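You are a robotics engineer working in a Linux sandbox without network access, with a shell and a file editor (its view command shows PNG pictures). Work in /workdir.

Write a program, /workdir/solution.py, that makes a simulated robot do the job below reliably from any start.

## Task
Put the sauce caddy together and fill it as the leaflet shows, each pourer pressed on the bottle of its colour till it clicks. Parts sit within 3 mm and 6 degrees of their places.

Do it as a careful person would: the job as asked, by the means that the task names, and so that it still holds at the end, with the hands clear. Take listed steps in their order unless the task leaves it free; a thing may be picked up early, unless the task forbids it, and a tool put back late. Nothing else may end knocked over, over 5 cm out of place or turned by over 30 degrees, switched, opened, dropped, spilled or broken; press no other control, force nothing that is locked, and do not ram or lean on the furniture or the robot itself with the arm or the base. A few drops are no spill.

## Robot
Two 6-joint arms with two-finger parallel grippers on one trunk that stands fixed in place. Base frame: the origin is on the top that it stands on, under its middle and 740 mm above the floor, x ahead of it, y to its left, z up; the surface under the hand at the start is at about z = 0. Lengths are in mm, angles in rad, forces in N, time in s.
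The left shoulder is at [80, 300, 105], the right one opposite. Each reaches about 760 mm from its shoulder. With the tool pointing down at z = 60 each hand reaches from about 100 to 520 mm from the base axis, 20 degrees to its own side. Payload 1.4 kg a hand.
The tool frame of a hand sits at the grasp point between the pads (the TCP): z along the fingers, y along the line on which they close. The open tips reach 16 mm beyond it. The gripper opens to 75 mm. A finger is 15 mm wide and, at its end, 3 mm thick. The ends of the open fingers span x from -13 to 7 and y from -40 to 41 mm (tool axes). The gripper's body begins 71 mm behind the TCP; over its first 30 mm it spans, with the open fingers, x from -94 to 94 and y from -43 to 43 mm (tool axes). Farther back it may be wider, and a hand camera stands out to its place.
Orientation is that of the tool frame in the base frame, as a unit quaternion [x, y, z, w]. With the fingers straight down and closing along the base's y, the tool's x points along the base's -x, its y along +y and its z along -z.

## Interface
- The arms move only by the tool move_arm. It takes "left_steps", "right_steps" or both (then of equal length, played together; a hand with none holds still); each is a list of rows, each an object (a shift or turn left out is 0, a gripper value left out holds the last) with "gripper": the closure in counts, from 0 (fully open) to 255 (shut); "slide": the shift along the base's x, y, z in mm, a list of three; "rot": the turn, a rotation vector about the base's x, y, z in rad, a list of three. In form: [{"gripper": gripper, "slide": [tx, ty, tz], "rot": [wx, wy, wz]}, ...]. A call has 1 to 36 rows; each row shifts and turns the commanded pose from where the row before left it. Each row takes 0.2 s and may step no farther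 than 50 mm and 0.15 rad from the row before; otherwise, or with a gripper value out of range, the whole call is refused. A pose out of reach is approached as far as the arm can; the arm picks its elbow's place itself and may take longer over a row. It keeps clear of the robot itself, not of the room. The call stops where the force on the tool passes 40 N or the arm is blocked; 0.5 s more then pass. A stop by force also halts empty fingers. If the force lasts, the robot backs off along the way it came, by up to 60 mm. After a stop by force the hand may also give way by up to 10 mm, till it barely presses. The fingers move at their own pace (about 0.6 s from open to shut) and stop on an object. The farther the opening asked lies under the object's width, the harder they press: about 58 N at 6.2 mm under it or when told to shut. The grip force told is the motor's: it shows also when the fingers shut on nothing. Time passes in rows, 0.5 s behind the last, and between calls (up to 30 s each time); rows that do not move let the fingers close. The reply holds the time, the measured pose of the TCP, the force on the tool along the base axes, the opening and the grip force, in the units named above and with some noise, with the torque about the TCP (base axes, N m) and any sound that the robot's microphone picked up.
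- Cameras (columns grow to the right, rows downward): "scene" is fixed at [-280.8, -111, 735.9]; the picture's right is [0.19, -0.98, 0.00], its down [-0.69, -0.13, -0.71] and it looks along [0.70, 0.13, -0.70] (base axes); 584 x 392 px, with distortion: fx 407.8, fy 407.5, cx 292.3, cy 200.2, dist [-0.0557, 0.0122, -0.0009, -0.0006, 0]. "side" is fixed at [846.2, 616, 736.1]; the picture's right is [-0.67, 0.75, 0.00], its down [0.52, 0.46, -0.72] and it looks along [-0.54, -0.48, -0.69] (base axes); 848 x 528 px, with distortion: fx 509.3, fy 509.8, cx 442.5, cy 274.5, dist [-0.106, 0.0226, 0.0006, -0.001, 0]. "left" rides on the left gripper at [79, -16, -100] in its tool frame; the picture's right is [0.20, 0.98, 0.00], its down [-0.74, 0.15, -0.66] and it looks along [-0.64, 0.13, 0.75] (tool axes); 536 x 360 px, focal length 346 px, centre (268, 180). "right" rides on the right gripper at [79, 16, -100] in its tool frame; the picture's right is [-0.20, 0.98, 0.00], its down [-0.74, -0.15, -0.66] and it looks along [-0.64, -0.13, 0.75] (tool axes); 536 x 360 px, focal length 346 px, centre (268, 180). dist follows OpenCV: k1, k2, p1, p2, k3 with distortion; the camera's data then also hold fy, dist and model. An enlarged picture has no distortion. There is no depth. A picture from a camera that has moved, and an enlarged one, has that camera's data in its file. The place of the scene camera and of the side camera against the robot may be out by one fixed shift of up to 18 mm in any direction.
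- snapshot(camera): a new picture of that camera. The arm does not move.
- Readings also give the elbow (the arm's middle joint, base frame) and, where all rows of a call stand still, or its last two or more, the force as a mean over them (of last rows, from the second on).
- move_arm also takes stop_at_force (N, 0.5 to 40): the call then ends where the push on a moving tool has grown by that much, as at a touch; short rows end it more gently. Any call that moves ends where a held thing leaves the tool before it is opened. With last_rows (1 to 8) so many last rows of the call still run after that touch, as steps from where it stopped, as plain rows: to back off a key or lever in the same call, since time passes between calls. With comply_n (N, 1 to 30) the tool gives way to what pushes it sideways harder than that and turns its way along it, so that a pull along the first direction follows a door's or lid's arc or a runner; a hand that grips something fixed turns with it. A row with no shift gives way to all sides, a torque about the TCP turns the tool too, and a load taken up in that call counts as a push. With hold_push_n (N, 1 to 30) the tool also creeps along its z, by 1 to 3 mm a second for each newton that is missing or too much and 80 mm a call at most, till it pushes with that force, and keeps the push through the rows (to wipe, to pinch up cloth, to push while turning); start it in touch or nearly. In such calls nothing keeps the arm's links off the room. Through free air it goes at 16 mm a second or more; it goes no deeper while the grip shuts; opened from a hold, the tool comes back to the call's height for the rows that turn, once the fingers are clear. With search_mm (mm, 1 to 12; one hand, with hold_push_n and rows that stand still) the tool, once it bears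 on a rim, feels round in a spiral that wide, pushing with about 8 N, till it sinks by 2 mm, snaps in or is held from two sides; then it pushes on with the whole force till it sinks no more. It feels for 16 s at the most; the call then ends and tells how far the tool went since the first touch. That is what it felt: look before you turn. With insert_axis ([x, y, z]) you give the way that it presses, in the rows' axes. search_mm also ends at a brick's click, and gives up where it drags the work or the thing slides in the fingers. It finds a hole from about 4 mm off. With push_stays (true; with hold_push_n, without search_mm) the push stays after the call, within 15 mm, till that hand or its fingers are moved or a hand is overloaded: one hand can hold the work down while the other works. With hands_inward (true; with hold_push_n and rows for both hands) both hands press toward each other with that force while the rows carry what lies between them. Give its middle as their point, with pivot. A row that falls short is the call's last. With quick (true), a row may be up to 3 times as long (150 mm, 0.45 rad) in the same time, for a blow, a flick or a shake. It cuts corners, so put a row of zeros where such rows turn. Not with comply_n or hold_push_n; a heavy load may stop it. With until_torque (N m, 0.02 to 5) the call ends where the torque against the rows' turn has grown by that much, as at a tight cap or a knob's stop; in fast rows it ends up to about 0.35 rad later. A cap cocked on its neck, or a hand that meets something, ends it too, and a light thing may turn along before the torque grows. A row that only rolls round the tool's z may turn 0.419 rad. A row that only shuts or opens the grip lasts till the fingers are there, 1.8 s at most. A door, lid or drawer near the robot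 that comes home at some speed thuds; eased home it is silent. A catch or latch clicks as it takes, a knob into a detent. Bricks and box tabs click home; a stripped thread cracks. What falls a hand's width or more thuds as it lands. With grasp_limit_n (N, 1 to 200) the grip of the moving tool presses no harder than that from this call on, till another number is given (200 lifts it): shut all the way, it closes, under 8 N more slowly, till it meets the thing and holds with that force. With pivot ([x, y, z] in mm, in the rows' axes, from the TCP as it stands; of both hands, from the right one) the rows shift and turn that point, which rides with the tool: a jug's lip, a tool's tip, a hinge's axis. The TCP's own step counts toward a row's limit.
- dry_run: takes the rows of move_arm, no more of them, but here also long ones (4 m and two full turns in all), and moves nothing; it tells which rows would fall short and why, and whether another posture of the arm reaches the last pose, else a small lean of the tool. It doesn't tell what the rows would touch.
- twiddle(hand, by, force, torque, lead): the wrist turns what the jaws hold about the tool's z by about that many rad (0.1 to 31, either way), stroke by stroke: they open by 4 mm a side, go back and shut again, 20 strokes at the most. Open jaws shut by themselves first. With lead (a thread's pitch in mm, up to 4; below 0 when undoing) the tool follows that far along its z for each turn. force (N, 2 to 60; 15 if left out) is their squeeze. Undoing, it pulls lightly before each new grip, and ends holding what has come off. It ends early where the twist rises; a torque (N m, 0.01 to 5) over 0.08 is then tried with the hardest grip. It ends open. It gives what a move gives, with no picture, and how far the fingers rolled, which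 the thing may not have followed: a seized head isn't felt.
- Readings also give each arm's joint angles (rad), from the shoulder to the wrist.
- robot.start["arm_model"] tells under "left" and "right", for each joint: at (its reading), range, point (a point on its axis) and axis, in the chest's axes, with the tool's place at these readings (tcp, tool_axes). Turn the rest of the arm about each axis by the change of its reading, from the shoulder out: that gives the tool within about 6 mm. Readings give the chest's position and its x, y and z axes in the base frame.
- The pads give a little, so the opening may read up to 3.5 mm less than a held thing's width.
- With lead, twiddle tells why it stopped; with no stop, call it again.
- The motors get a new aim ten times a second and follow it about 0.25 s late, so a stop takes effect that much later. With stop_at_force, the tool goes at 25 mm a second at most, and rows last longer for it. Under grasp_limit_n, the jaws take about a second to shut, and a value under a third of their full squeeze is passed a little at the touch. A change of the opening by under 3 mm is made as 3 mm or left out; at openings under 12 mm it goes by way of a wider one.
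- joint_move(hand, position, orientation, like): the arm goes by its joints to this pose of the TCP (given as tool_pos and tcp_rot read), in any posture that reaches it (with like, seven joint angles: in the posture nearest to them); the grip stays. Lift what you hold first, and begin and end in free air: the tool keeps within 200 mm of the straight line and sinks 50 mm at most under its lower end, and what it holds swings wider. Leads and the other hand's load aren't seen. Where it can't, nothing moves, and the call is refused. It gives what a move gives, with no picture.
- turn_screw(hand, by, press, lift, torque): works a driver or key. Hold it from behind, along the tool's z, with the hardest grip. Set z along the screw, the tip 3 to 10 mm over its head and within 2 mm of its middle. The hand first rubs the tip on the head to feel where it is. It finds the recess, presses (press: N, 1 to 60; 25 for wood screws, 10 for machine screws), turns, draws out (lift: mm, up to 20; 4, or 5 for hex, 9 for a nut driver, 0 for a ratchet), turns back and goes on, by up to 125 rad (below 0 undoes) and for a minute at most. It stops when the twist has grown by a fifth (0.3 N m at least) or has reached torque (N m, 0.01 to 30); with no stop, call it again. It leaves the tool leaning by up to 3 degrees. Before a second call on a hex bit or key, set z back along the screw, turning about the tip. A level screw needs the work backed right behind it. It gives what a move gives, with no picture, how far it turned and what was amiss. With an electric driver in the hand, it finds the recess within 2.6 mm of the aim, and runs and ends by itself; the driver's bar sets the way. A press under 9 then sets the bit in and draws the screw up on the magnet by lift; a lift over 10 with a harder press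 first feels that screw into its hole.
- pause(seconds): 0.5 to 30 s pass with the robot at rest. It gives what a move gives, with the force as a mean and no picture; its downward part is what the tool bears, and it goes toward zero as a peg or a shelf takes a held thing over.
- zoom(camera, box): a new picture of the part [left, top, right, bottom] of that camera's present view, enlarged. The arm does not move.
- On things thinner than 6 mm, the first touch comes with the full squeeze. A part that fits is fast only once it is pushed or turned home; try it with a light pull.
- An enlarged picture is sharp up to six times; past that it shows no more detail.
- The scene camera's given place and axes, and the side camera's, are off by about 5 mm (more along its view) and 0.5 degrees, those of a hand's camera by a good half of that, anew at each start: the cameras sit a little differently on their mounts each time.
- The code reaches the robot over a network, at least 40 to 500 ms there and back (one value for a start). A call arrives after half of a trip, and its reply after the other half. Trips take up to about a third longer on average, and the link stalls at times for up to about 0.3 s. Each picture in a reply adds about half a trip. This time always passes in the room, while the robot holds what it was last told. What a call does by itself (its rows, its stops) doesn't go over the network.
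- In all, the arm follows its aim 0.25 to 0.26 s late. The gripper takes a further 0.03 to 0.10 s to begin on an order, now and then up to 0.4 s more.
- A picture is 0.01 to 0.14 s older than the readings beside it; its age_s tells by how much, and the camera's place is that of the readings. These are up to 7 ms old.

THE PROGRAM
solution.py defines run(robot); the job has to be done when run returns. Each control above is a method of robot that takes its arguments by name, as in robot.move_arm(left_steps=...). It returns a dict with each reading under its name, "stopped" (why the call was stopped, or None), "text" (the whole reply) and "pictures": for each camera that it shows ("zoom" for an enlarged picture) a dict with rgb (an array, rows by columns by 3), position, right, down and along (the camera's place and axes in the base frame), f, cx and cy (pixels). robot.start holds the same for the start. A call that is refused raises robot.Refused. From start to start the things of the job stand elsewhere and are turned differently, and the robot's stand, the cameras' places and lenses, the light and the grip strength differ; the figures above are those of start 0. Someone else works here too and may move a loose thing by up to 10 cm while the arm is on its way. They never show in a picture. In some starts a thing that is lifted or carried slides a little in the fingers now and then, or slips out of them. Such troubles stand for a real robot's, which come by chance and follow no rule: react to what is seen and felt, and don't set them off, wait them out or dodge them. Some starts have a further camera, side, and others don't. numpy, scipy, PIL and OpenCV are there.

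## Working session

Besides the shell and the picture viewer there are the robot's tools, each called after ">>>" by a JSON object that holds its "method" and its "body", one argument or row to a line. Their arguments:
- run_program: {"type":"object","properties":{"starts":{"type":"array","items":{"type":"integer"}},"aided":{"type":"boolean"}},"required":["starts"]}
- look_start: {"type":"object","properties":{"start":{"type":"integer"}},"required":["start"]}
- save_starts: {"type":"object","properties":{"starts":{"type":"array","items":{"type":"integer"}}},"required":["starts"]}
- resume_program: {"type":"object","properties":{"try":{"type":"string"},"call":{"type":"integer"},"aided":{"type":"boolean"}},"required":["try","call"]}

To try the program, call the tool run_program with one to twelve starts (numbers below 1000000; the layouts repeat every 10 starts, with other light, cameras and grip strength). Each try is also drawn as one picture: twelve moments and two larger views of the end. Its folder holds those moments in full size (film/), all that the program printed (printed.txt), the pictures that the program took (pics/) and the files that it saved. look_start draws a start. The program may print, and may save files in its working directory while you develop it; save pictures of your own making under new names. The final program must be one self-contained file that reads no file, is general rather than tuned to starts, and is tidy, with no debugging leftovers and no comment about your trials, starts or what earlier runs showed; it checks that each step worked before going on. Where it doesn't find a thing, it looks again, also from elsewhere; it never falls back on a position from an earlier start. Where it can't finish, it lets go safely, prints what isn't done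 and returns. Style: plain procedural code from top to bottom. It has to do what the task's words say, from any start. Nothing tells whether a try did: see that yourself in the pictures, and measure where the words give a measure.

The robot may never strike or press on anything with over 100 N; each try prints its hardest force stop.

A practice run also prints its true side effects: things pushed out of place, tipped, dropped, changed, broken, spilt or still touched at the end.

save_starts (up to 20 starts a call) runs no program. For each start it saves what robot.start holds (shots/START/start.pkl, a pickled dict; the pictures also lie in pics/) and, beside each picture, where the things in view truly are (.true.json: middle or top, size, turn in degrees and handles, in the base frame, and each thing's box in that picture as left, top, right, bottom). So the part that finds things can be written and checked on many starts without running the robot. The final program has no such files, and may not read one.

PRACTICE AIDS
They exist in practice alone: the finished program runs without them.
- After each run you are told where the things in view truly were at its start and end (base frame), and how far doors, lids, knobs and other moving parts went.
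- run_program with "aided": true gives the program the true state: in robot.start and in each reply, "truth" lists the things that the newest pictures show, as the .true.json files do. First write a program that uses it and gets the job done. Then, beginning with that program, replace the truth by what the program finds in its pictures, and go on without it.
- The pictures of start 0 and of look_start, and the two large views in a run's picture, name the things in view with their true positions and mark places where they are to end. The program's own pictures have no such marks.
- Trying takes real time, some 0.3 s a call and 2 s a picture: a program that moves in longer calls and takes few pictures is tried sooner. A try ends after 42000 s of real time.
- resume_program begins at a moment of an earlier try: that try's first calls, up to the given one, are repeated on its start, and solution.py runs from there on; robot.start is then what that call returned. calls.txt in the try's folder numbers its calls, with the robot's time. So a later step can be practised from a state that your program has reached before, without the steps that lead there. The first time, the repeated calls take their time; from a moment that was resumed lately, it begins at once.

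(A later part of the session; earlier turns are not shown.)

```bash
cd /workdir; awk '$1>=975 && $1<=1075' runs/040_start249/dbg.txt | grep -vE "  obs |travel|view_of|KEY|still_there" | sed 's/  */ /g' | cut -c1-150 | head -24; awk '$1>=1075 && $1<=1330' runs/040_start249/dbg.txt | grep -E "plan|STOPPED|gripped" | sed 's/  */ /g' | cut -c1-90 | tail -12; echo == 244; awk '$1>=925 && $1<=975' runs/040_start244/dbg.txt | grep -E "seated|SETBACK|JUMP| NO |lose|guess" | sed 's/  */ /g' | cut -c1-130 | head -10
```

```text
 975 < press_on True cpu 0.1
 975 > set_down yellow bottle caddy
 981 seated yellow bottle bel [0. 0.3 1.4] lean 0.3 true [-0.3 -0.8 0.1] tilt 0 0 F [ 0. 0. -1.]
 984 placed yellow bottle bel [-0.5 -0.7 0. ] lean 0.2 true [-0.3 -0.8 0.1] tilt 0 0
 984 < set_down None cpu 0.5
 984 plan chilli pot right cost 2.2 tilt 10
 984 > pick_up chilli pot right
1001 gripped chilli pot width 65.7 force 0.1
1004 SETBACK the fingers missed the chilli pot
1004 > recover
1012 < recover None cpu 2.0
1012 plan chilli pot right cost 0.9 tilt 10
1012 > pick_up chilli pot right
1033 gripped chilli pot width 65.7 force 0.0
1036 SETBACK the fingers missed the chilli pot
1036 > recover
1045 < recover None cpu 2.3
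1045 plan chilli pot right cost 2.8 tilt 10
1045 > pick_up chilli pot right
1066 gripped chilli pot width 65.7 force 0.1
1068 SETBACK the fingers missed the chilli pot
1068 > recover
1136 plan chilli pot right cost 2.9 tilt 0
1153 gripped chilli pot width 65.7 force 0.1
1162 plan chilli pot right cost 4.6 tilt 10
1179 gripped chilli pot width 65.7 force 0.2
1187 plan chilli pot right cost 4.7 tilt 10
1204 gripped chilli pot width 65.7 force 0.1
1212 plan pepper shaker right cost 0.4 tilt 10
1234 gripped pepper shaker width 42.9 force 34.8
1245 plan chilli pot left cost 4.5 tilt 60
1269 gripped chilli pot width 44.1 force 36.3
1309 plan pepper shaker left cost 1.0 tilt 10
1326 gripped pepper shaker width 42.6 force 33.7
== 244
 938 seated yellow bottle bel [0.2 0.1 0.7] lean 0.2 true [2.2 0.9 0.2] tilt 0 0 F [ 1.4 -0.1 4.6]
 941 obs 178 scene yellow bottle NO sup 0.75 d2 65 n 71 step [16.2 14.3 24.2 -0. 0. -0. ] sig [2.8 2.8 4.5]
 941 obs 178 scene yellow bottle NO sup 0.75 d2 61 n 71 step [16.8 14.9 24.7 -0. -0. -0. ] sig [3.2 3.1 4.5]
 941 obs 178 scene yellow bottle NO sup 0.76 d2 61 n 71 step [17.6 15.6 25.5 -0. -0.1 -0. ] sig [5.7 5.7 4.5]
 941 obs 178 scene yellow bottle NO sup 0.76 d2 58 n 71 step [17.9 15.9 26. -0. -0.2 -0. ] sig [12.3 12.3 4.6]
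 941 SETBACK the yellow bottle did not stay
 949 obs 182 scene yellow bottle NO sup 0.79 d2 50 n 68 step [11.2 9.3 17.7 0.1 0. 0. ] sig [2.7 2.6 4.6]
 949 obs 183 scene yellow bottle NO sup 0.68 d2 36 n 68 step [ 7.7 6.2 12. 0.1 0. -0. ] sig [2.7 2.6 4.6]
 949 obs 184 scene yellow bottle NO sup 0.50 d2 3 n 36 step [ 1.2 1. 1.9 0. 0. -0. ] sig [2.9 2.8 5.1]
 949 obs 182 scene yellow bottle NO sup 0.79 d2 49 n 68 step [11.5 9.4 17.8 0.1 0. 0. ] sig [2.7 2.6 4.6]
```

```bash
cd /workdir; grep -E "RESTS chilli" runs/040_start250/dbg.txt | head -1 | cut -c1-140; grep -E "guess chilli" runs/040_start250/dbg.txt | awk '$1>885' | sed 's/  */ /g' | awk '$NF>0.55' | cut -c1-80 | (head -8; echo ...; tail -3); grep -n "def shun" -A6 src/*.py | cut -d- -f3-; grep -n 'stopped at' -A3 src/f_motion.py | cut -c1-150 | head -8
```

```text
 885 RESTS chilli pot {'name': 'chilli pot', 'centre': [355.0, 60.0, 22.0], 'size': [45.0, 45.0, 78.0], 'yaw': -121.0, 'tilt': 89, 'foot_top
1129 guess chilli pot caddy lean 0 [361.5 138.3 5.4] 0.5517238765845504
1209 guess chilli pot caddy lean 0 [361.2 138.2 5.6] 0.5506231083374782
1465 guess chilli pot caddy lean 0 [360.8 138.9 5.6] 0.5544744002276183
1538 guess chilli pot caddy lean 0 [362.9 139.8 5.3] 0.5598798152097947
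1656 guess chilli pot caddy lean 0 [423.4 168.6 6. ] 0.5585622680938628
2008 guess chilli pot caddy lean 0 [364.4 140.1 5.8] 0.5914934937255216
2079 guess chilli pot caddy lean 0 [360.9 138.9 5.9] 0.5845736887291805
2141 guess chilli pot caddy lean 0 [363.6 140. 5.6] 0.5897734501237999
...
src/f_motion.py:48:def shun(hand):
    """Keep away from the posture at which an arm has just been stopped."""
    arms[hand]["stopped at"].append(landmarks(hand, true_angles(hand, arms[hand])))


def trim(hand, share):
    """Allow for a share of how far the tool rests from its command; the next move makes it good."""
50:    arms[hand]["stopped at"].append(landmarks(hand, true_angles(hand, arms[hand])))
51-
52-
53-def trim(hand, share):
--
118:    if arms[hand]["stopped at"]:
119:        closeness = np.exp(-(cdist(landmarks(hand, angles), arms[hand]["stopped at"]) / 50) ** 2).sum(1)
120-        gaps = np.minimum(gaps, 2.8 / (closeness + 1e-3))
```

```bash
cd /workdir; cmp solution.py solution_031.py && echo "solution = 031"; wc -l solution_040.py src/*.py; ls; cat /tmp/m031.py
```

```text
solution = 031
  2567 solution_040.py
   138 src/a_head.py
   221 src/b_things.py
    81 src/c_arms.py
   180 src/d_belief.py
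   109 src/dbg.py
   622 src/e_vision.py
    43 src/extra_body.py
    27 src/extra_drop.py
    15 src/extra_fake.py
    19 src/extra_models.py
    32 src/extra_peck.py
     6 src/extra_probe.py
    14 src/extra_resume.py
    31 src/extra_servo.py
    72 src/extra_spill.py
   303 src/f_motion.py
   145 src/g_survey.py
   373 src/h_plan.py
   315 src/i_skills.py
   213 src/z_run.py
  5526 total
__pycache__
build.sh
dev
e_tmp.py
ed.py
exp.txt
lg.sh
m.png
m0.png
m1.png
pics
rect.py
rect2.py
runs
shots
solution.py
solution_031.py
solution_040.py
src
src_015
src_020
src_024
src_026
src_027
src_028
src_029
src_030
src_031
src_040
start0
tab.py
two.sh
import numpy as np
T="""200: 391,184,27 | 364,172 | 417,198 | 390,185 | 326,184 | 379,211 | 429,238 | 351,133 | 404,160 | 457,185
201: 373,-108,48 | 353,-130 | 392,-86 | 372,-108 | 312,-132 | 351,-88 | 390,-43 | 354,-171 | 394,-127 | 434,-83
202: 335,119,121 | 350,94 | 319,144 | 335,119 | 340,53 | 310,103 | 279,153 | 390,83 | 360,134 | 329,183
203: 378,-151,179 | 407,-152 | 348,-151 | 378,-152 | 438,-182 | 378,-180 | 320,-180 | 438,-124 | 380,-123 | 320,-121
204: 311,-86,62 | 297,-111 | 324,-60 | 310,-86 | 256,-124 | 285,-71 | 313,-20 | 310,-151 | 337,-97 | 364,-47
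205: 433,27,-177 | 462,28 | 404,25 | 434,27 | 491,0 | 435,-2 | 377,-6 | 491,58 | 432,55 | 374,54
206: 354,197,-39 | 332,216 | 377,179 | 355,198 | 327,257 | 372,221 | 418,184 | 290,211 | 337,174 | 382,138
207: 400,-16,173 | 429,-20 | 371,-13 | 400,-17 | 455,-54 | 397,-45 | 337,-38 | 462,6 | 403,13 | 345,19
208: 294,331,-14 | 266,339 | 323,325 | 295,331 | 246,374 | 302,359 | 357,345 | 230,319 | 286,304 | 343,288
209: 295,96,-84 | 292,125 | 298,67 | 295,95 | 319,158 | 324,99 | 330,41 | 261,151 | 265,93 | 273,34
210: 338,190,15 | 310,183 | 367,198 | 339,191 | 274,204 | 330,220 | 388,233 | 289,147 | 345,162 | 403,176
211: 331,-63,3 | 302,-64 | 360,-61 | 332,-62 | 270,-37 | 330,-33 | 387,-30 | 274,-96 | 332,-92 | 391,-90"""
names="div1 div2 handle soy vinegar oil chilli pepper tooth".split()
places=np.array([(-29.5,0),(29.5,0),(0,0),(-59,29.5),(0,29.5),(59,29.5),(-59,-29.5),(0,-29.5),(59,-29.5)],float)
for l in T.splitlines():
    s,r=l.split(':'); p=[np.array(list(map(float,x.split(',')))) for x in r.split('|')]
    c=p[0][:2]; a=np.radians(p[0][2]); R=np.array([[np.cos(a),-np.sin(a)],[np.sin(a),np.cos(a)]])
    P=np.array(p[1:]); 
    L=(P-c)@R-np.array([0,.5])
    d=np.linalg.norm(L-places,axis=1)
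    # frame from boards too (rounding averaged)
    c2=(c+R@np.array([0,.5])+P[0]+P[1]+P[2])/4
    L2=(P-c2)@R; d2=np.linalg.norm(L2-places,axis=1)
    print(s,' '.join(f'{n}:{x:.1f}' for n,x in zip(names,d)),'| max %.1f  / %.1f'%(d.max(),d2.max()))
```

```bash
cd /workdir; cat src/f_motion.py
```

```text
# ------------------------------------------------------------------ moving

SPARE_TO_TAKE, SPARE_TO_LET_GO = 22, 8  # how much wider than a thing the fingers open


def note_angles(hand, q):
    arm = arms[hand]
    swung = q[0] - arm["q"][0]
    arm.update(posture_of(hand, q, np.sign(swung) if abs(swung) > 0.01 else arm["sides"][0]))


def note(reply):
    """Take in the readings of a reply."""
    rig["reply"] = reply
    rig["sounds"] += str(reply.get("heard", ""))
    for hand in SIDE:
        read = tool_at(hand, np.delete(reply[hand + "_joint angles"], 2))
        read[:3, 3] = reply[hand + "_tool_pos"]
        force = np.array(reply.get(hand + "_mean force", reply[hand + "_force"]))
        arms[hand].update(read=read, opening=reply[hand + "_width"], force=force)
        note_angles(hand, angles_for(hand, read)[0])


def send(hand, poses, **options):
    """Command the tool through poses, as it reads them. False if it was stopped on the way."""
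    arm = arms[hand]
    for first in range(0, len(poses), 36):
        part = np.array([arm["aim"], *poses[first:first + 36]])
        rows = [{"slide": step[:3].tolist(), "rot": step[3:].tolist()} for step in between(part[:-1], part[1:])]
        reply = call("move_arm", **{hand + "_steps": rows}, **options)
        note(reply)
        stopped = reply["stopped"] or any("out of reach" in key for key in reply)
        if stopped:
            line = glide(part[0], part[-1], 200) if "row's line" in str(reply["stopped"]) else arm["read"][None]
            arm["aim"] = line[length(line[:, :3, 3] - arm["read"][:3, 3]).argmin()]
        else:
            arm["aim"] = part[-1]
        held = held_by(hand)
        if held and ("left the tool" in str(reply["stopped"]) or arm["opening"] < 3):
            lose(held)
            set_opening(hand, MODELS[held]["grip"] + SPARE_TO_LET_GO)
            raise Setback(f"the {held} slipped out")
        if stopped:
            return False
    return True


def shun(hand):
    """Keep away from the posture at which an arm has just been stopped."""
    arms[hand]["stopped at"].append(landmarks(hand, true_angles(hand, arms[hand])))


def trim(hand, share):
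    """Allow for a share of how far the tool rests from its command; the next move makes it good."""
    arm = arms[hand]
    arm["aim"] = stepped(arm["aim"], share * between(arm["aim"], arm["read"]))


def set_opening(hand, opening, **options):
    counts = int(np.clip(round(255 * (1 - opening / 75)), 0, 255))
    note(call("move_arm", **{hand + "_steps": [{"gripper": counts}]}, **options))



def slide_to(hand, T, pace=10.0, rest=0, **options):
    """Move the tool straight to where it truly is at T, by pace mm a row, and rest for some rows."""
    arm = arms[hand]
    goal = tool_at(hand, reading_for(hand, angles_for(hand, inv(base_of(hand)) @ T)[0]))
    step = between(arm["aim"], goal)
    count = int(max(length(step[:3]), 250 * length(step[3:])) / pace) + 1
    return send(hand, [*glide(arm["aim"], goal, count + 1)[1:]] + rest * [goal], **options)


def settle(hand, T, tolerance, points=None, tries=5):
    """Trim the command until the given points of the tool frame are within tolerance of where T puts them."""
    points = np.zeros((1, 3)) if points is None else points
    for attempt in range(tries + 1):
        off = length((apply(pose_of(hand), points) - apply(T, points)) * (1, 1, 0.6)).max()
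        if off < tolerance or attempt == tries:
            return off
        trim(hand, min(0.6, 1.5 / off))
        slide_to(hand, T)


def obstacles(hand, ignore=(), other_angles=None):
    """Every solid that an arm has to keep clear of."""
    other = OTHER[hand]
    bulk = np.array([[-44, 0, -95, 66], [-22, 0, -35, 62], [80, 0, -108, 40]], float)
    centres, radii = arm_balls(other, true_angles(other, arms[other]) if other_angles is None else other_angles, bulk)
    solids = [cylinder(r, -r, r, shift(*centre)) for centre, r in zip(centres, radii)]
    names = [name for name in rests_on if name not in ignore and name not in carried_by(hand)]
    return solids + STAND + FEET + rig["unknown"] + solids_of(names)


def tool_cover(hand):
    """The balls that cover a hand and what it carries."""
    back = inv(pose_of(hand))
    loads = [apply(back @ pose_of(name), MODELS[name]["skin"]) for name in carried_by(hand)]
    return np.vstack([hand_balls(hand, arms[hand]["opening"])] + [np.c_[load, np.ones(len(load))] for load in loads])


def room(hand, angles, tool_balls, solids, enough=45.0):
    """For each posture, the least gap between the arm and the table, the solids or itself."""
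    centres, radii = arm_balls(hand, angles, tool_balls)
    upper, links = len(LINK_BALLS[0]), sum(map(len, LINK_BALLS))
    own = length(centres[:, :upper, None] - centres[:, None, links::3]) - radii[:upper, None] - radii[links::3]
    points, sizes = centres[:, upper - 2:].reshape(-1, 3), np.tile(radii[upper - 2:], len(angles))
    gaps = points[:, 2] - sizes
    gaps = np.minimum(gaps + 6 * ((gaps > 2) & (sizes < 3.5)), enough)  # fingertips may come close to the table
    low, high = points.min(0), points.max(0)
    for solid in solids:
        middle, extent = solid[0][:3, 3], abs(solid[0][:3, :3]) @ solid[1] + enough
        if (middle - extent < high + 46).all() and (middle + extent > low - 46).all():
            near = np.flatnonzero(points[:, 2] - sizes < middle[2] + extent[2])
            near = near[(abs(points[near, :2] - middle[:2]) < extent[:2] + sizes[near, None]).all(1)]
            gaps[near] = np.minimum(gaps[near], distance(points[near], solid) - sizes[near])
    gaps = np.minimum(gaps.reshape(len(angles), -1).min(1), own.min((1, 2)))
    if arms[hand]["stopped at"]:
        closeness = np.exp(-(cdist(landmarks(hand, angles), arms[hand]["stopped at"]) / 50) ** 2).sum(1)
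        gaps = np.minimum(gaps, 2.8 / (closeness + 1e-3))
    return gaps


def freedom(hand, angles):
    """How many degrees the nearest joint is from its end, as it is read or as it truly stands."""
    read = angles - belief[hand, "offset"]
    return np.degrees(np.minimum(np.minimum(read, angles) - LOWEST, HIGHEST - np.maximum(read, angles)).min(-1))


def solve(hand, T):
    """The true angles for a tool pose, and one margin for the degrees and the mm of reach that are left."""
    angles, reach = angles_for(hand, inv(base_of(hand)) @ T)
    return angles, 1 / (1 / np.maximum(freedom(hand, angles), 0.01) + 1 / np.maximum(reach, 0.01))


def landmarks(hand, angles):
    """Coordinates in which the distance between two postures is about the way that the hand goes."""
    return np.concatenate([tool_at(hand, angles)[..., :3, 3], angles * (150, 100, 100, 100, 100, 80)], -1)



def waypoints(hand, start, goal, width, grips):
    """Random postures round the way between two, mostly above it. A load is upright in them or leans to gain height."""
    count, ends = 900, tool_at(hand, np.array([start, goal]))
    share = np.clip(chance.uniform(-0.3, 1.3, (count, 1)), 0, 1)
    angles = start + share * (goal - start)
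    angles[:, 5] += chance.normal(0, 0.25 * width, count) * (goal[5] - start[5])
    poses, scale = tool_at(hand, angles), chance.uniform(0.1, 1, (count, 1)) * width
    places = poses[:, :3, 3] + scale * (chance.normal(size=(count, 3)) * (70, 70, 50) + (0, 0, 80))
    outwards = np.cross(places - (60, 300 * SIDE[hand], 0), (0, 0, 1))
    turns = scale * chance.normal(size=(count, 3)) * (0.05, 0.05, 0.4)
    tilts = np.clip((places[:, 2:] - 90) / 400, 0, 0.5) * chance.uniform(0, 1.3, (count, 1))
    turns += tilts * outwards / length(outwards)[:, None]
    for grip in grips:
        turns += np.cross((poses @ grip)[:, :3, 2], (0, 0, 1))
    poses = from_step(np.c_[np.zeros((count, 3)), turns]) @ poses
    poses[:, :3, 3] = places
    exits = [shift(0, 0, up) @ ends @ shift(0, 0, -back) for up, back in grid((0, 40, 90), (0, 50))[1:]]
    angles, reach = angles_for(hand, np.concatenate(exits + [poses]))
    return angles[np.minimum(freedom(hand, angles), reach) > 3]


def way_out(hand, angles, gaps_at, gap):
    """Corners of a short way from a posture to one with a gap round it; it never comes nearer to anything."""
    corners, strides = [angles], np.arange(1, 13)
    for _ in range(3):
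        here, tool = gaps_at(corners[-1][None])[0], tool_at(hand, corners[-1])
        if here > gap:
            break
        up, back = np.eye(6)[Z], np.r_[-tool[:3, 2], 0, 0, 0]
        moves = np.vstack([up, back, chance.normal(size=(60, 6)) + up / 2])
        poses = from_step(moves * (0, 0, 0, 0.008, 0.008, 0.015)) @ tool
        poses[:, :3, 3] = tool[:3, 3] + 7 * moves[:, :3] / length(moves[:, :3])[:, None]
        ways = corners[-1] + strides[:, None] * (angles_for(hand, poses)[0] - corners[-1])[:, None]
        gaps = gaps_at(ways.reshape(-1, 6)).reshape(len(moves), -1)
        gaps[freedom(hand, ways) < min(2, freedom(hand, corners[-1]) - 0.1)] = -np.inf
        scores = np.minimum(gaps, gap + 4) - 0.1 * strides
        scores[np.minimum.accumulate(gaps, 1) < here - 0.3] = -np.inf
        if scores.max() > here:
            corners.append(ways.reshape(-1, 6)[scores.argmax()])
    return corners


def plan_path(hand, goal, gap):
    """Corners of a way to a posture that keeps a gap to everything and an upright load upright, or None."""
    start, cover, solids = true_angles(hand, arms[hand]), tool_cover(hand), obstacles(hand)
    grips = [belief[name] for name in rests_on if rests_on[name] == hand]
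    most_lean = [max(0.4, lean(tool_at(hand, np.array([start, goal])) @ grip).max() + 0.1) for grip in grips]
    grips = [grip for grip, most in zip(grips, most_lean) if most < 0.8]

    def gaps_at(angles):
        gaps = room(hand, angles, cover, solids, gap + 5)
        for grip, most in zip(grips, most_lean):
            gaps[lean(tool_at(hand, angles) @ grip) > most] = -np.inf
        return gaps

    def snag(a, b):
        """The tightest posture between two if it is too tight, else None."""
        way = np.linspace(a, b, int(length(landmarks(hand, a) - landmarks(hand, b)) / 10) + 3)
        for part in (way[1::3], way):
            gaps = gaps_at(part)
            if gaps.min() < least:
                return part[gaps.argmin()]
        return None

    leaving, arriving = (way_out(hand, end, gaps_at, gap) for end in (start, goal))
    ends = np.array([leaving[-1], arriving[-1]])
    least = min(gap, gaps_at(ends).min() - 1)
    if least < 2:
        return None
    if snag(*ends) is None:
        return leaving + arriving[::-1]
    for width, count in ((1.0, 200), (1.6, 350), (2.2, 500)):
        nodes = waypoints(hand, *ends, width, grips)[:count]
        nodes = np.vstack([ends, nodes[gaps_at(nodes) > least]])
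        marks = landmarks(hand, nodes)
        spans, cleared = cdist(marks, marks) + 1e-6, np.zeros((len(nodes), len(nodes)), bool)
        cost, risk = 80 + spans + (width - 1) * spans ** 2 / 200, np.zeros(spans.shape)
        for _ in range(150):
            total, before = dijkstra(cost + risk * ~cleared, indices=1, return_predecessors=True)
            if np.isinf(total[0]):
                break
            route = [0]
            while route[-1] != 1:
                route.append(before[route[-1]])
            for a, b in zip(route, route[1:]):
                tight = None if cleared[a, b] else snag(nodes[a], nodes[b])
                if tight is not None:
                    cost[a, b] = cost[b, a] = np.inf
                    away = length(marks - landmarks(hand, tight))
                    risk += 100 * np.exp(-(away[:, None] + away - spans) / 25)  # for links that pass near it
                    break
                cleared[a, b] = cleared[b, a] = True
            else:
                return leaving + list(nodes[route[1:-1]]) + arriving[::-1]
    return None


def travel(hand, goal):
    """Take an arm to a posture by a free way. False if there is none or the arm was stopped."""
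    arm = arms[hand]
    corners = plan_path(hand, goal, 18) or plan_path(hand, goal, 12) or plan_path(hand, goal, 7)
    if corners is None:
        return False
    trim(hand, 0.7)
    corners = [angles_for(hand, arm["aim"])[0]] + [reading_for(hand, corner) for corner in corners[1:]]
    pace, poses = (28 if carried_by(hand) else 42), []
    for a, b in zip(corners, corners[1:]):
        steps = between(*np.stack([tool_at(hand, np.linspace(a, b, 21))[k:k + 20] for k in (0, 1)]))
        cruise = 20 * max(length(steps[:, :3]).max(), 340 * length(steps[:, 3:]).max()) / pace
        rows = np.arange(int(cruise) + 3)
        speeds = np.minimum(1, np.minimum((rows + 1) / 2, (len(rows) - rows) / 2.5 - 0.1))
        poses += list(tool_at(hand, a + (np.cumsum(speeds) / speeds.sum())[:, None] * (b - a)))
    arrived = send(hand, poses)
    trim(hand, 0.5)
    if not arrived:
        shun(hand)
    return arrived




def is_parked(hand):
    return length(true_angles(hand, arms[hand]) - PARKED[hand]) < 0.15


def park(hand):
    """Fold an arm out of the way, unless it holds something."""
    if not held_by(hand) and not is_parked(hand):
        need(any(travel(hand, PARKED[hand]) for _ in range(4)), f"the {hand} arm found no way back")


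def view_of(hand, points, near, far, gap, earlier=()):
    """Move an empty hand to where its camera best sees the points, unlike in earlier views, and take a picture."""
    if held_by(hand):
        return None
    park(OTHER[hand])
    count = 600
    targets = points[chance.integers(len(points), size=count)]
    offset = targets - (60, 300 * SIDE[hand], 0)
    azimuth = np.arctan2(offset[:, 1], offset[:, 0]) + chance.uniform(-1.1, 1.1, count)
    tools = pointing(azimuth, chance.uniform(-0.2, 0.6, count)) @ rot(X, chance.normal(0, 0.15, count))
    cameras = tools @ rig["eyes"][hand]
    rays = np.c_[chance.uniform(-0.3, 0.3, count), chance.uniform(-0.35, 0, count), np.ones(count)]
    rays *= chance.uniform(near, far, (count, 1)) / length(rays)[:, None]
    cameras[:, :3, 3] = targets - (cameras[:, :3, :3] @ rays[..., None])[..., 0]
    angles, margin = solve(hand, cameras @ inv(rig["eyes"][hand]))
    angles = angles[margin > 6][:100]
    if len(angles):
        angles = angles[room(hand, angles, tool_cover(hand), obstacles(hand)) > gap][:30]
    scores = []
    for option in angles:
        picture = planned_picture(hand, rig["shots"][hand])
        picture["arms"][hand].update(posture_of(hand, reading_for(hand, option), 0))
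        novelty = min([length(option - view["arms"][hand]["q"]) for view in earlier if view["camera"] == hand] + [1])
        effort = 1 + 0.08 * length(option - arms[hand]["q"])
        scores.append(in_sight(picture, points).mean() * (0.3 + novelty) / effort)
    for k in np.argsort(scores)[::-1][:3]:
        if scores[k] > 0 and travel(hand, angles[k]):
            return take_picture(hand)
    return None
```

```bash
cd /workdir; cat src/i_skills.py
```

```text
# ------------------------------------------------------------------ checking things

def unsettle(name, factor=1.0):
    """Allow for a thing having shifted unseen, in the ways that what it rests on leaves free."""
    carrier, pose = rests_on[name], belief[name]
    if carrier in SIDE:
        doubt(name, factor * sigmas((0.6, 0.1, 0.6), (0.1, 0.7, 0.1)), inv(pose))
    elif name in BOARDS:
        doubt(name, factor * sigmas((0.7, 0.2, 0.4), (0.5, 0.4, 0.2)))
    elif carrier in BOTTLES:
        doubt(name, factor * sigmas(0.4, (0.7, 0.7, 0)) * (name not in rig["clicked"]))
    else:
        doubt(name, factor * on_table(1, 0.5 if name not in SMALL else 1.5 * (lean(pose) > 1), pose))


def check(name, pictures):
    """Whether a thing is about where it is believed to be; None if the pictures can't tell.

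    While it fits poorly it is given ever more leeway, and the best fit is kept.
    """
    before = remember()
    best = (0.0, before)
    for level, factor in enumerate((0.2, 1.5, 5, 12)):
        recall(before)
        unsettle(name, factor)
        share = confirm(name, pictures)
        if share is None:
            return None
        if share - 0.04 * level > max(best[0], FITS - 0.02):
            best = (share - 0.04 * level, remember())
        if best[0] > FITS_WELL - 0.04 * level:
            break
    recall(best[1])
    return bool(best[0] > 0)


def look(hand, names, thorough=False):
    """Check things with a hand's camera, and with the others too if need be. True if none of them is amiss."""
    pictures = [take_picture(hand)]
    if thorough:
        pictures += close_ups(names) + ([] if is_parked(OTHER[hand]) else [take_picture(OTHER[hand])])
    amiss = set()
    for name in names:
        verdict = check(name, pictures)
        if not verdict and not thorough:
            verdict = check(name, pictures + close_ups([name]))
        if verdict is False:
            amiss.add(name)
    rig["doubtful"] |= amiss
    return not amiss



def closer_view(hand, name):
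    """A picture of a thing from near by."""
    return view_of(hand, apply(pose_of(name), MODELS[name]["skin"]), 170, 380, 30)


# ------------------------------------------------------------------ handling things

def take_hold(name, hand, grasp):
    """Close a hand on a thing; the grasp is the tool's pose in the thing's frame."""
    carrier, width = rests_on[name], width_at(name, grasp)
    park(OTHER[hand])
    set_opening(hand, width + spare_for(name))
    need(travel(hand, solve(hand, backed_off(name, carrier, pose_of(name) @ grasp))[0]), f"no way to the {name}")
    unsettle(name)
    names = [other for other in (carrier, name) if other in MODELS]
    need(look(hand, names, name in BOARDS or carrier in SIDE), f"the {name} is not where it was")
    slide_to(hand, backed_off(name, carrier, pose_of(name) @ grasp))
    reached = slide_to(hand, pose_of(name) @ grasp, 5, stop_at_force=12)
    if reached:
        settle(hand, pose_of(name) @ grasp, 0.6)
        if width > MODELS[name]["grip"]:  # for a board's edges the fingertips go down to what it lies on
            slide_to(hand, pose_of(name) @ grasp @ shift(0, 0, 9), 1.5, stop_at_force=6)
        set_opening(hand, 0, grasp_limit_n=40 if name in BOTTLES + POTS else 200)
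    else:
        shun(hand)
    say('gripped', name, 'width', arms[hand]['opening'], 'force', rig['reply'][hand + '_grasp_force'])
    if not (reached and width - 5 < arms[hand]["opening"] < width + 3):
        rig["doubtful"].add(name)
        let_go(name, hand, width)
        raise Setback(f"the fingers missed the {name}")


def let_go(name, hand, width):
    set_opening(hand, width + spare_for(name))
    if arms[hand]["opening"] < width + spare_for(name) - 2:  # the fingers bear on something and would drag it along
        set_opening(hand, (width + arms[hand]["opening"]) / 2)
    slide_to(hand, backed_off(name, rests_on[name], pose_of(hand)), 8)


def grasp_thing(name, hand, grasp):
    """Take hold of a thing so that it moves with the hand from now on."""
    take_hold(name, hand, grasp)
    off = to_step(inv(pose_of(hand)) @ pose_of(name) @ grasp) * (1, 0, 1, 0, 1, 0)
    put(name, hand, from_step(off) @ inv(grasp), sigmas(0.55, 0.35))


def pick_up(name, hand, tool, height):
    """Take a thing with the tool at this pose, and lift it."""
    grasp_thing(name, hand, inv(pose_of(name)) @ tool)
    need(slide_to(hand, shift(0, 0, height) @ pose_of(hand), 6), f"the {name} did not come up")


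def hand_over(name):
    """Pass a held thing to the other hand, which takes it so that it can set it upright."""
    giver, hold = rests_on[name], inv(belief[name])
    cost, pose, grasp = best_handover(name, giver, hold)
    need(cost < np.inf, f"the {name} can't be set down as it is held")
    say('plan handover', name, giver, 'cost %.1f tilts %.0f %.0f' % (cost, 180 - np.degrees(lean(hold)), 180 - np.degrees(lean(grasp))), pose[:3, 3], hand_gaps(name, giver, hold, grasp[None]))
    need(travel(giver, solve(giver, pose @ hold)[0]), f"no way for the {name}")
    unsettle(name, 2)
    grasp_thing(name, OTHER[giver], grasp)
    let_go(name, giver, width_at(name, hold))
    park(giver)


def tool_over(name, carrier, place, height, aside=(0, 0)):
    """The pose of the tool that has the thing in it this high above a place on a carrier."""
    return shift(*aside, height) @ pose_of(carrier) @ place @ inv(belief[name])


def height_over(name, carrier, place):
    return pose_of(name)[2, 3] - (pose_of(carrier) @ place)[2, 3]


def steady(name, carrier, place, height, tries=5, aside=(0, 0)):
    """Trim the command until the foot of a held thing is right above its place. Gives what is left, in tolerances."""
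    skin, tolerance = MODELS[name]["skin"], 0.4 if name in BOARDS else 0.5 if name in POURERS else 0.7
    foot = apply(belief[name], skin[skin[:, 2] == 0])
    return settle(rests_on[name], tool_over(name, carrier, place, height, aside), tolerance, foot, tries) / tolerance


def line_up(name, carrier, place, height, aside=(0, 0), looks=4):
    """Hold a thing above its place, and correct until the cameras see it there."""
    hand, names = rests_on[name], keys_of(carrier)[::-1] + [name] + carried_by(name)
    for other in names:
        unsettle(other, 1 if other == name else 0.5)
    for attempt in range(looks):
        need(look(hand, names, carrier is not None), f"the {name} or its place is not where it was")
        if attempt and steady(name, carrier, place, height, 0, aside) < 1.5:
            return
        need(slide_to(hand, tool_over(name, carrier, place, height, aside), 5), f"the {name} met something")
        if steady(name, carrier, place, height, 5, aside) > 8:
            shun(hand)
            raise Setback(f"the {name} can't be held over its place")


def feel_down(name, carrier, place, heights, aside, limit):
    """Lower a held thing step by step, keeping it over its place. False once the push on it has grown by the limit."""
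    hand, pushes = rests_on[name], []
    for height in heights:
        trim(hand, np.array([0.5, 0.5, 0, 0.5, 0.5, 0.5]))
        moved = slide_to(hand, tool_over(name, carrier, place, height, aside), rest=2)
        pushes.append(arms[hand]["force"][2])
        relative(' feel', name, carrier, place)
        if not moved or pushes[-1] > max(0, pushes[0]) + limit:
            return False
    return True


def lead_in(name, carrier, place):
    """Carry a thing to its place and lower it till it is a few mm short of its seat.

    Where it comes to bear on a rim, it is lifted and tried again a little to the side.
    """
    hand, clear, snug = rests_on[name], clear_height(carrier), name in BOARDS or carrier in BOTTLES
    outwards = pose_of("caddy")[:2, 1] * (0 if carrier is None or name in BOARDS else -8 if name in POTS else 8)
    need(travel(hand, solve(hand, tool_over(name, carrier, place, clear + 14, outwards))[0]), f"no way for the {name}")
    for attempt in range(12):
        play = (0.6 if name in BOARDS else 0.85) * np.sqrt(max(attempt - 1, 0))
        aside = play * np.array([np.cos(2.4 * attempt), np.sin(2.4 * attempt)])
        line_up(name, carrier, place, clear + 6, aside, 3 if snug else 1)
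        relative('lined', name, carrier, place)
        if not snug or feel_down(name, carrier, place, clear + np.arange(4, -6.5, -1.3), aside, 3.5 + 0.2 * attempt):
            slide_to(hand, tool_over(name, carrier, place, 4, aside), 5, stop_at_force=7)
        relative('lowered', name, carrier, place)
        if height_over(name, carrier, place) < 7:
            return
        slide_to(hand, tool_over(name, carrier, place, clear + 8, aside), 5)
        if attempt % 3 == 0:
            closer_view(OTHER[hand], name)
    raise Setback(f"the {name} does not go in")


def press_on(hand):
    """Press a held pourer straight down till it clicks, and ease off the way it came. True if it clicked."""
    arm = arms[hand]
    start, aims = arm["read"], [arm["aim"]]
    while "snap" not in rig["sounds"] and arm["force"][2] < 35 and len(aims) < 30:
        stray = between(arm["read"], start) * (0.5, 0.5, 0, 0.6, 0.6, 0.6)
        aims.append(stepped(arm["aim"], stray - (0, 0, 2 if arm["force"][2] < 28 else 1, 0, 0, 0)))
        moved = send(hand, 3 * aims[-1:])
        relative('press %d' % len(aims), held_by(hand), *PLACES[held_by(hand)])
        if not moved:
            return "snap" in rig["sounds"]
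    send(hand, aims[-2::-1] + 2 * aims[:1])
    return "snap" in rig["sounds"]


def set_down(name, carrier, place):
    """Lower a held thing the last few mm onto its seat, let go, and see that it stays."""
    hand = rests_on[name]
    if carrier == "caddy" and name not in BOARDS:
        slide_to(hand, tool_over(name, carrier, place, 2.5), 3, stop_at_force=6)
        line_up(name, carrier, place, 2.5, looks=1)
        slide_to(hand, tool_over(name, carrier, place, 0.5), 2, stop_at_force=6)
        steady(name, carrier, place, 0.5)
    else:
        slide_to(hand, tool_over(name, carrier, place, -1.5 if name in BOARDS else -0.7), 2, stop_at_force=6)
    relative('seated', name, carrier, place)
    off = to_step(inv(pose_of(carrier) @ place) @ pose_of(name))
    put(name, carrier, place if name in BOARDS else place @ shift(*off[:2], 0), np.zeros(6))
    for other in keys_of(name):
        unsettle(other, 0.5 if other == "caddy" else 1)
    let_go(name, hand, arms[hand]["opening"] + 1)
    need(look(hand, keys_of(name)[::-1] + carried_by(name), carrier is not None), f"the {name} did not stay")
    relative('placed', name, carrier, place)


def nearest_turn(name, carrier, place):
    """A place for a round thing, turned as the thing now is."""
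    return place @ rot(Z, heading(inv(pose_of(carrier) @ place) @ pose_of(name)))


def fasten(name, bottle, place):
    """Click a held pourer onto its bottle; then lift the bottle a little by it and set it in the middle of its cell."""
    hand = rests_on[name]
    if not press_on(hand):
        slide_to(hand, tool_over(name, bottle, place, 25), 4)
        unsettle(bottle, 3)
        raise Setback(f"the {name} did not click")
    rig["clicked"].add(name)
    put(bottle, hand, belief[name] @ inv(PLACES[name][1]), sigmas((0.7, 0.7, 0.7), (0.7, 0.7, 0)))
    put(name, bottle, PLACES[name][1], sigmas(0.2, 0.2))
    set_down(bottle, "caddy", nearest_turn(bottle, *PLACES[bottle]))


def leaving_costs(name, carrier, place):
    """What it costs to leave a held thing at a place on a carrier, for each of its like-looking turns."""
    hand = rests_on[name]
    costs, ways = grade_at(hand, name, carrier, pose_of(carrier) @ place, SPARE_TO_LET_GO, (), inv(belief[name])[None])
    return costs[:, 0] + arm_work(solve(hand, ways[:, 0, 0])[0], true_angles(hand, arms[hand])[None])[:, 0]


def deliver(name, carrier, place):
    """Bring the thing in a hand to a place on a carrier, turned as suits the arm best."""
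    costs = leaving_costs(name, carrier, place)
    need(costs.min() < np.inf, f"the {name} can't be set down as it is held")
    place = place @ MODELS[name]["turns"][costs.argmin()]
    rig["sounds"] = ""
    lead_in(name, carrier, place)
    if carrier in BOTTLES:
        fasten(name, carrier, place)
    else:
        set_down(name, carrier, place)


def transfer(name, carrier, place):
    """Bring a thing to a place on a carrier. One that only stands off the middle of its cell is barely lifted."""
    cost, hand, take, _ = best_transfer(name, carrier, place)
    need(cost < np.inf, f"the {name} is out of reach")
    say('plan', name, hand, 'cost %.1f tilt %.0f' % (cost, 180 - np.degrees(lean(take[0]))))
    if carrier == "caddy" and in_its_cell(name):
        pick_up(name, hand, take[0], 2.5)
        set_down(name, carrier, nearest_turn(name, carrier, place))
    else:
        pick_up(name, hand, take[0], clear_height(rests_on[name]) + 10)
        deliver(name, carrier, place)


def put_aside(name, keep_out=()):
    spot = best_stopover(name, keep_out)[1]
    need(spot is not None, f"no room for the {name}")
    transfer(name, None, spot)


def roll_clear(name):
    """Roll a thing away from what it lies against, under the shut fingertips. It has to be looked for afterwards."""
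    _, hand, (start, end, over_start, over_end) = best_roll(name)
    say('plan roll', name, hand, start[:3, 3], end[:3, 3])
    park(OTHER[hand])
    set_opening(hand, 0)
    need(travel(hand, solve(hand, over_start)[0]), f"no way to the {name}")
    slide_to(hand, shift(0, 0, -6) @ start, 3, stop_at_force=4)
    slide_to(hand, shift(0, 0, (pose_of(hand) - start)[2, 3] - 1.5) @ end, 3, stop_at_force=15)
    slide_to(hand, over_end, 5)
    set_opening(hand, 75)
    lose(name)
    raise Setback(f"the {name} lies too near something else")


def hand_points(hand, ways, opening):
    """The low points of an arm on its ways."""
    points = arm_balls(hand, solve(hand, ways)[0].reshape(-1, 6), hand_balls(hand, opening))[0].reshape(-1, 3)
    return points[points[:, 2] < 150]


def drag(name, goal):
    """Slide the caddy or the holder over the table, after clearing its way."""
    cost, hand, grasp, others = best_drag(name, goal)
    need(cost < np.inf, f"the {name} can't be moved")
    poses, passed = swept(name, goal)
    say('plan drag', name, hand, 'cost %.1f' % cost, others, between(pose_of(name), goal) * [1, 1, 1, 57, 57, 57])
    for other in others:
        put_aside(other, np.vstack([passed, hand_points(hand, poses @ grasp, 30)]))
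    take_hold(name, hand, grasp)
    grip = inv(pose_of(name)) @ pose_of(hand)
    arrived = all(slide_to(hand, shift(0, 0, 1) @ pose @ grip, 8) for pose in glide(pose_of(name), goal, 7)[1:])
    put(name, None, upright(pose_of(hand) @ inv(grip)), on_table(1.5, 1.5))
    let_go(name, hand, MODELS[name]["grip"])
    need(look(hand, [name], True) and arrived, f"the {name} did not follow")
```

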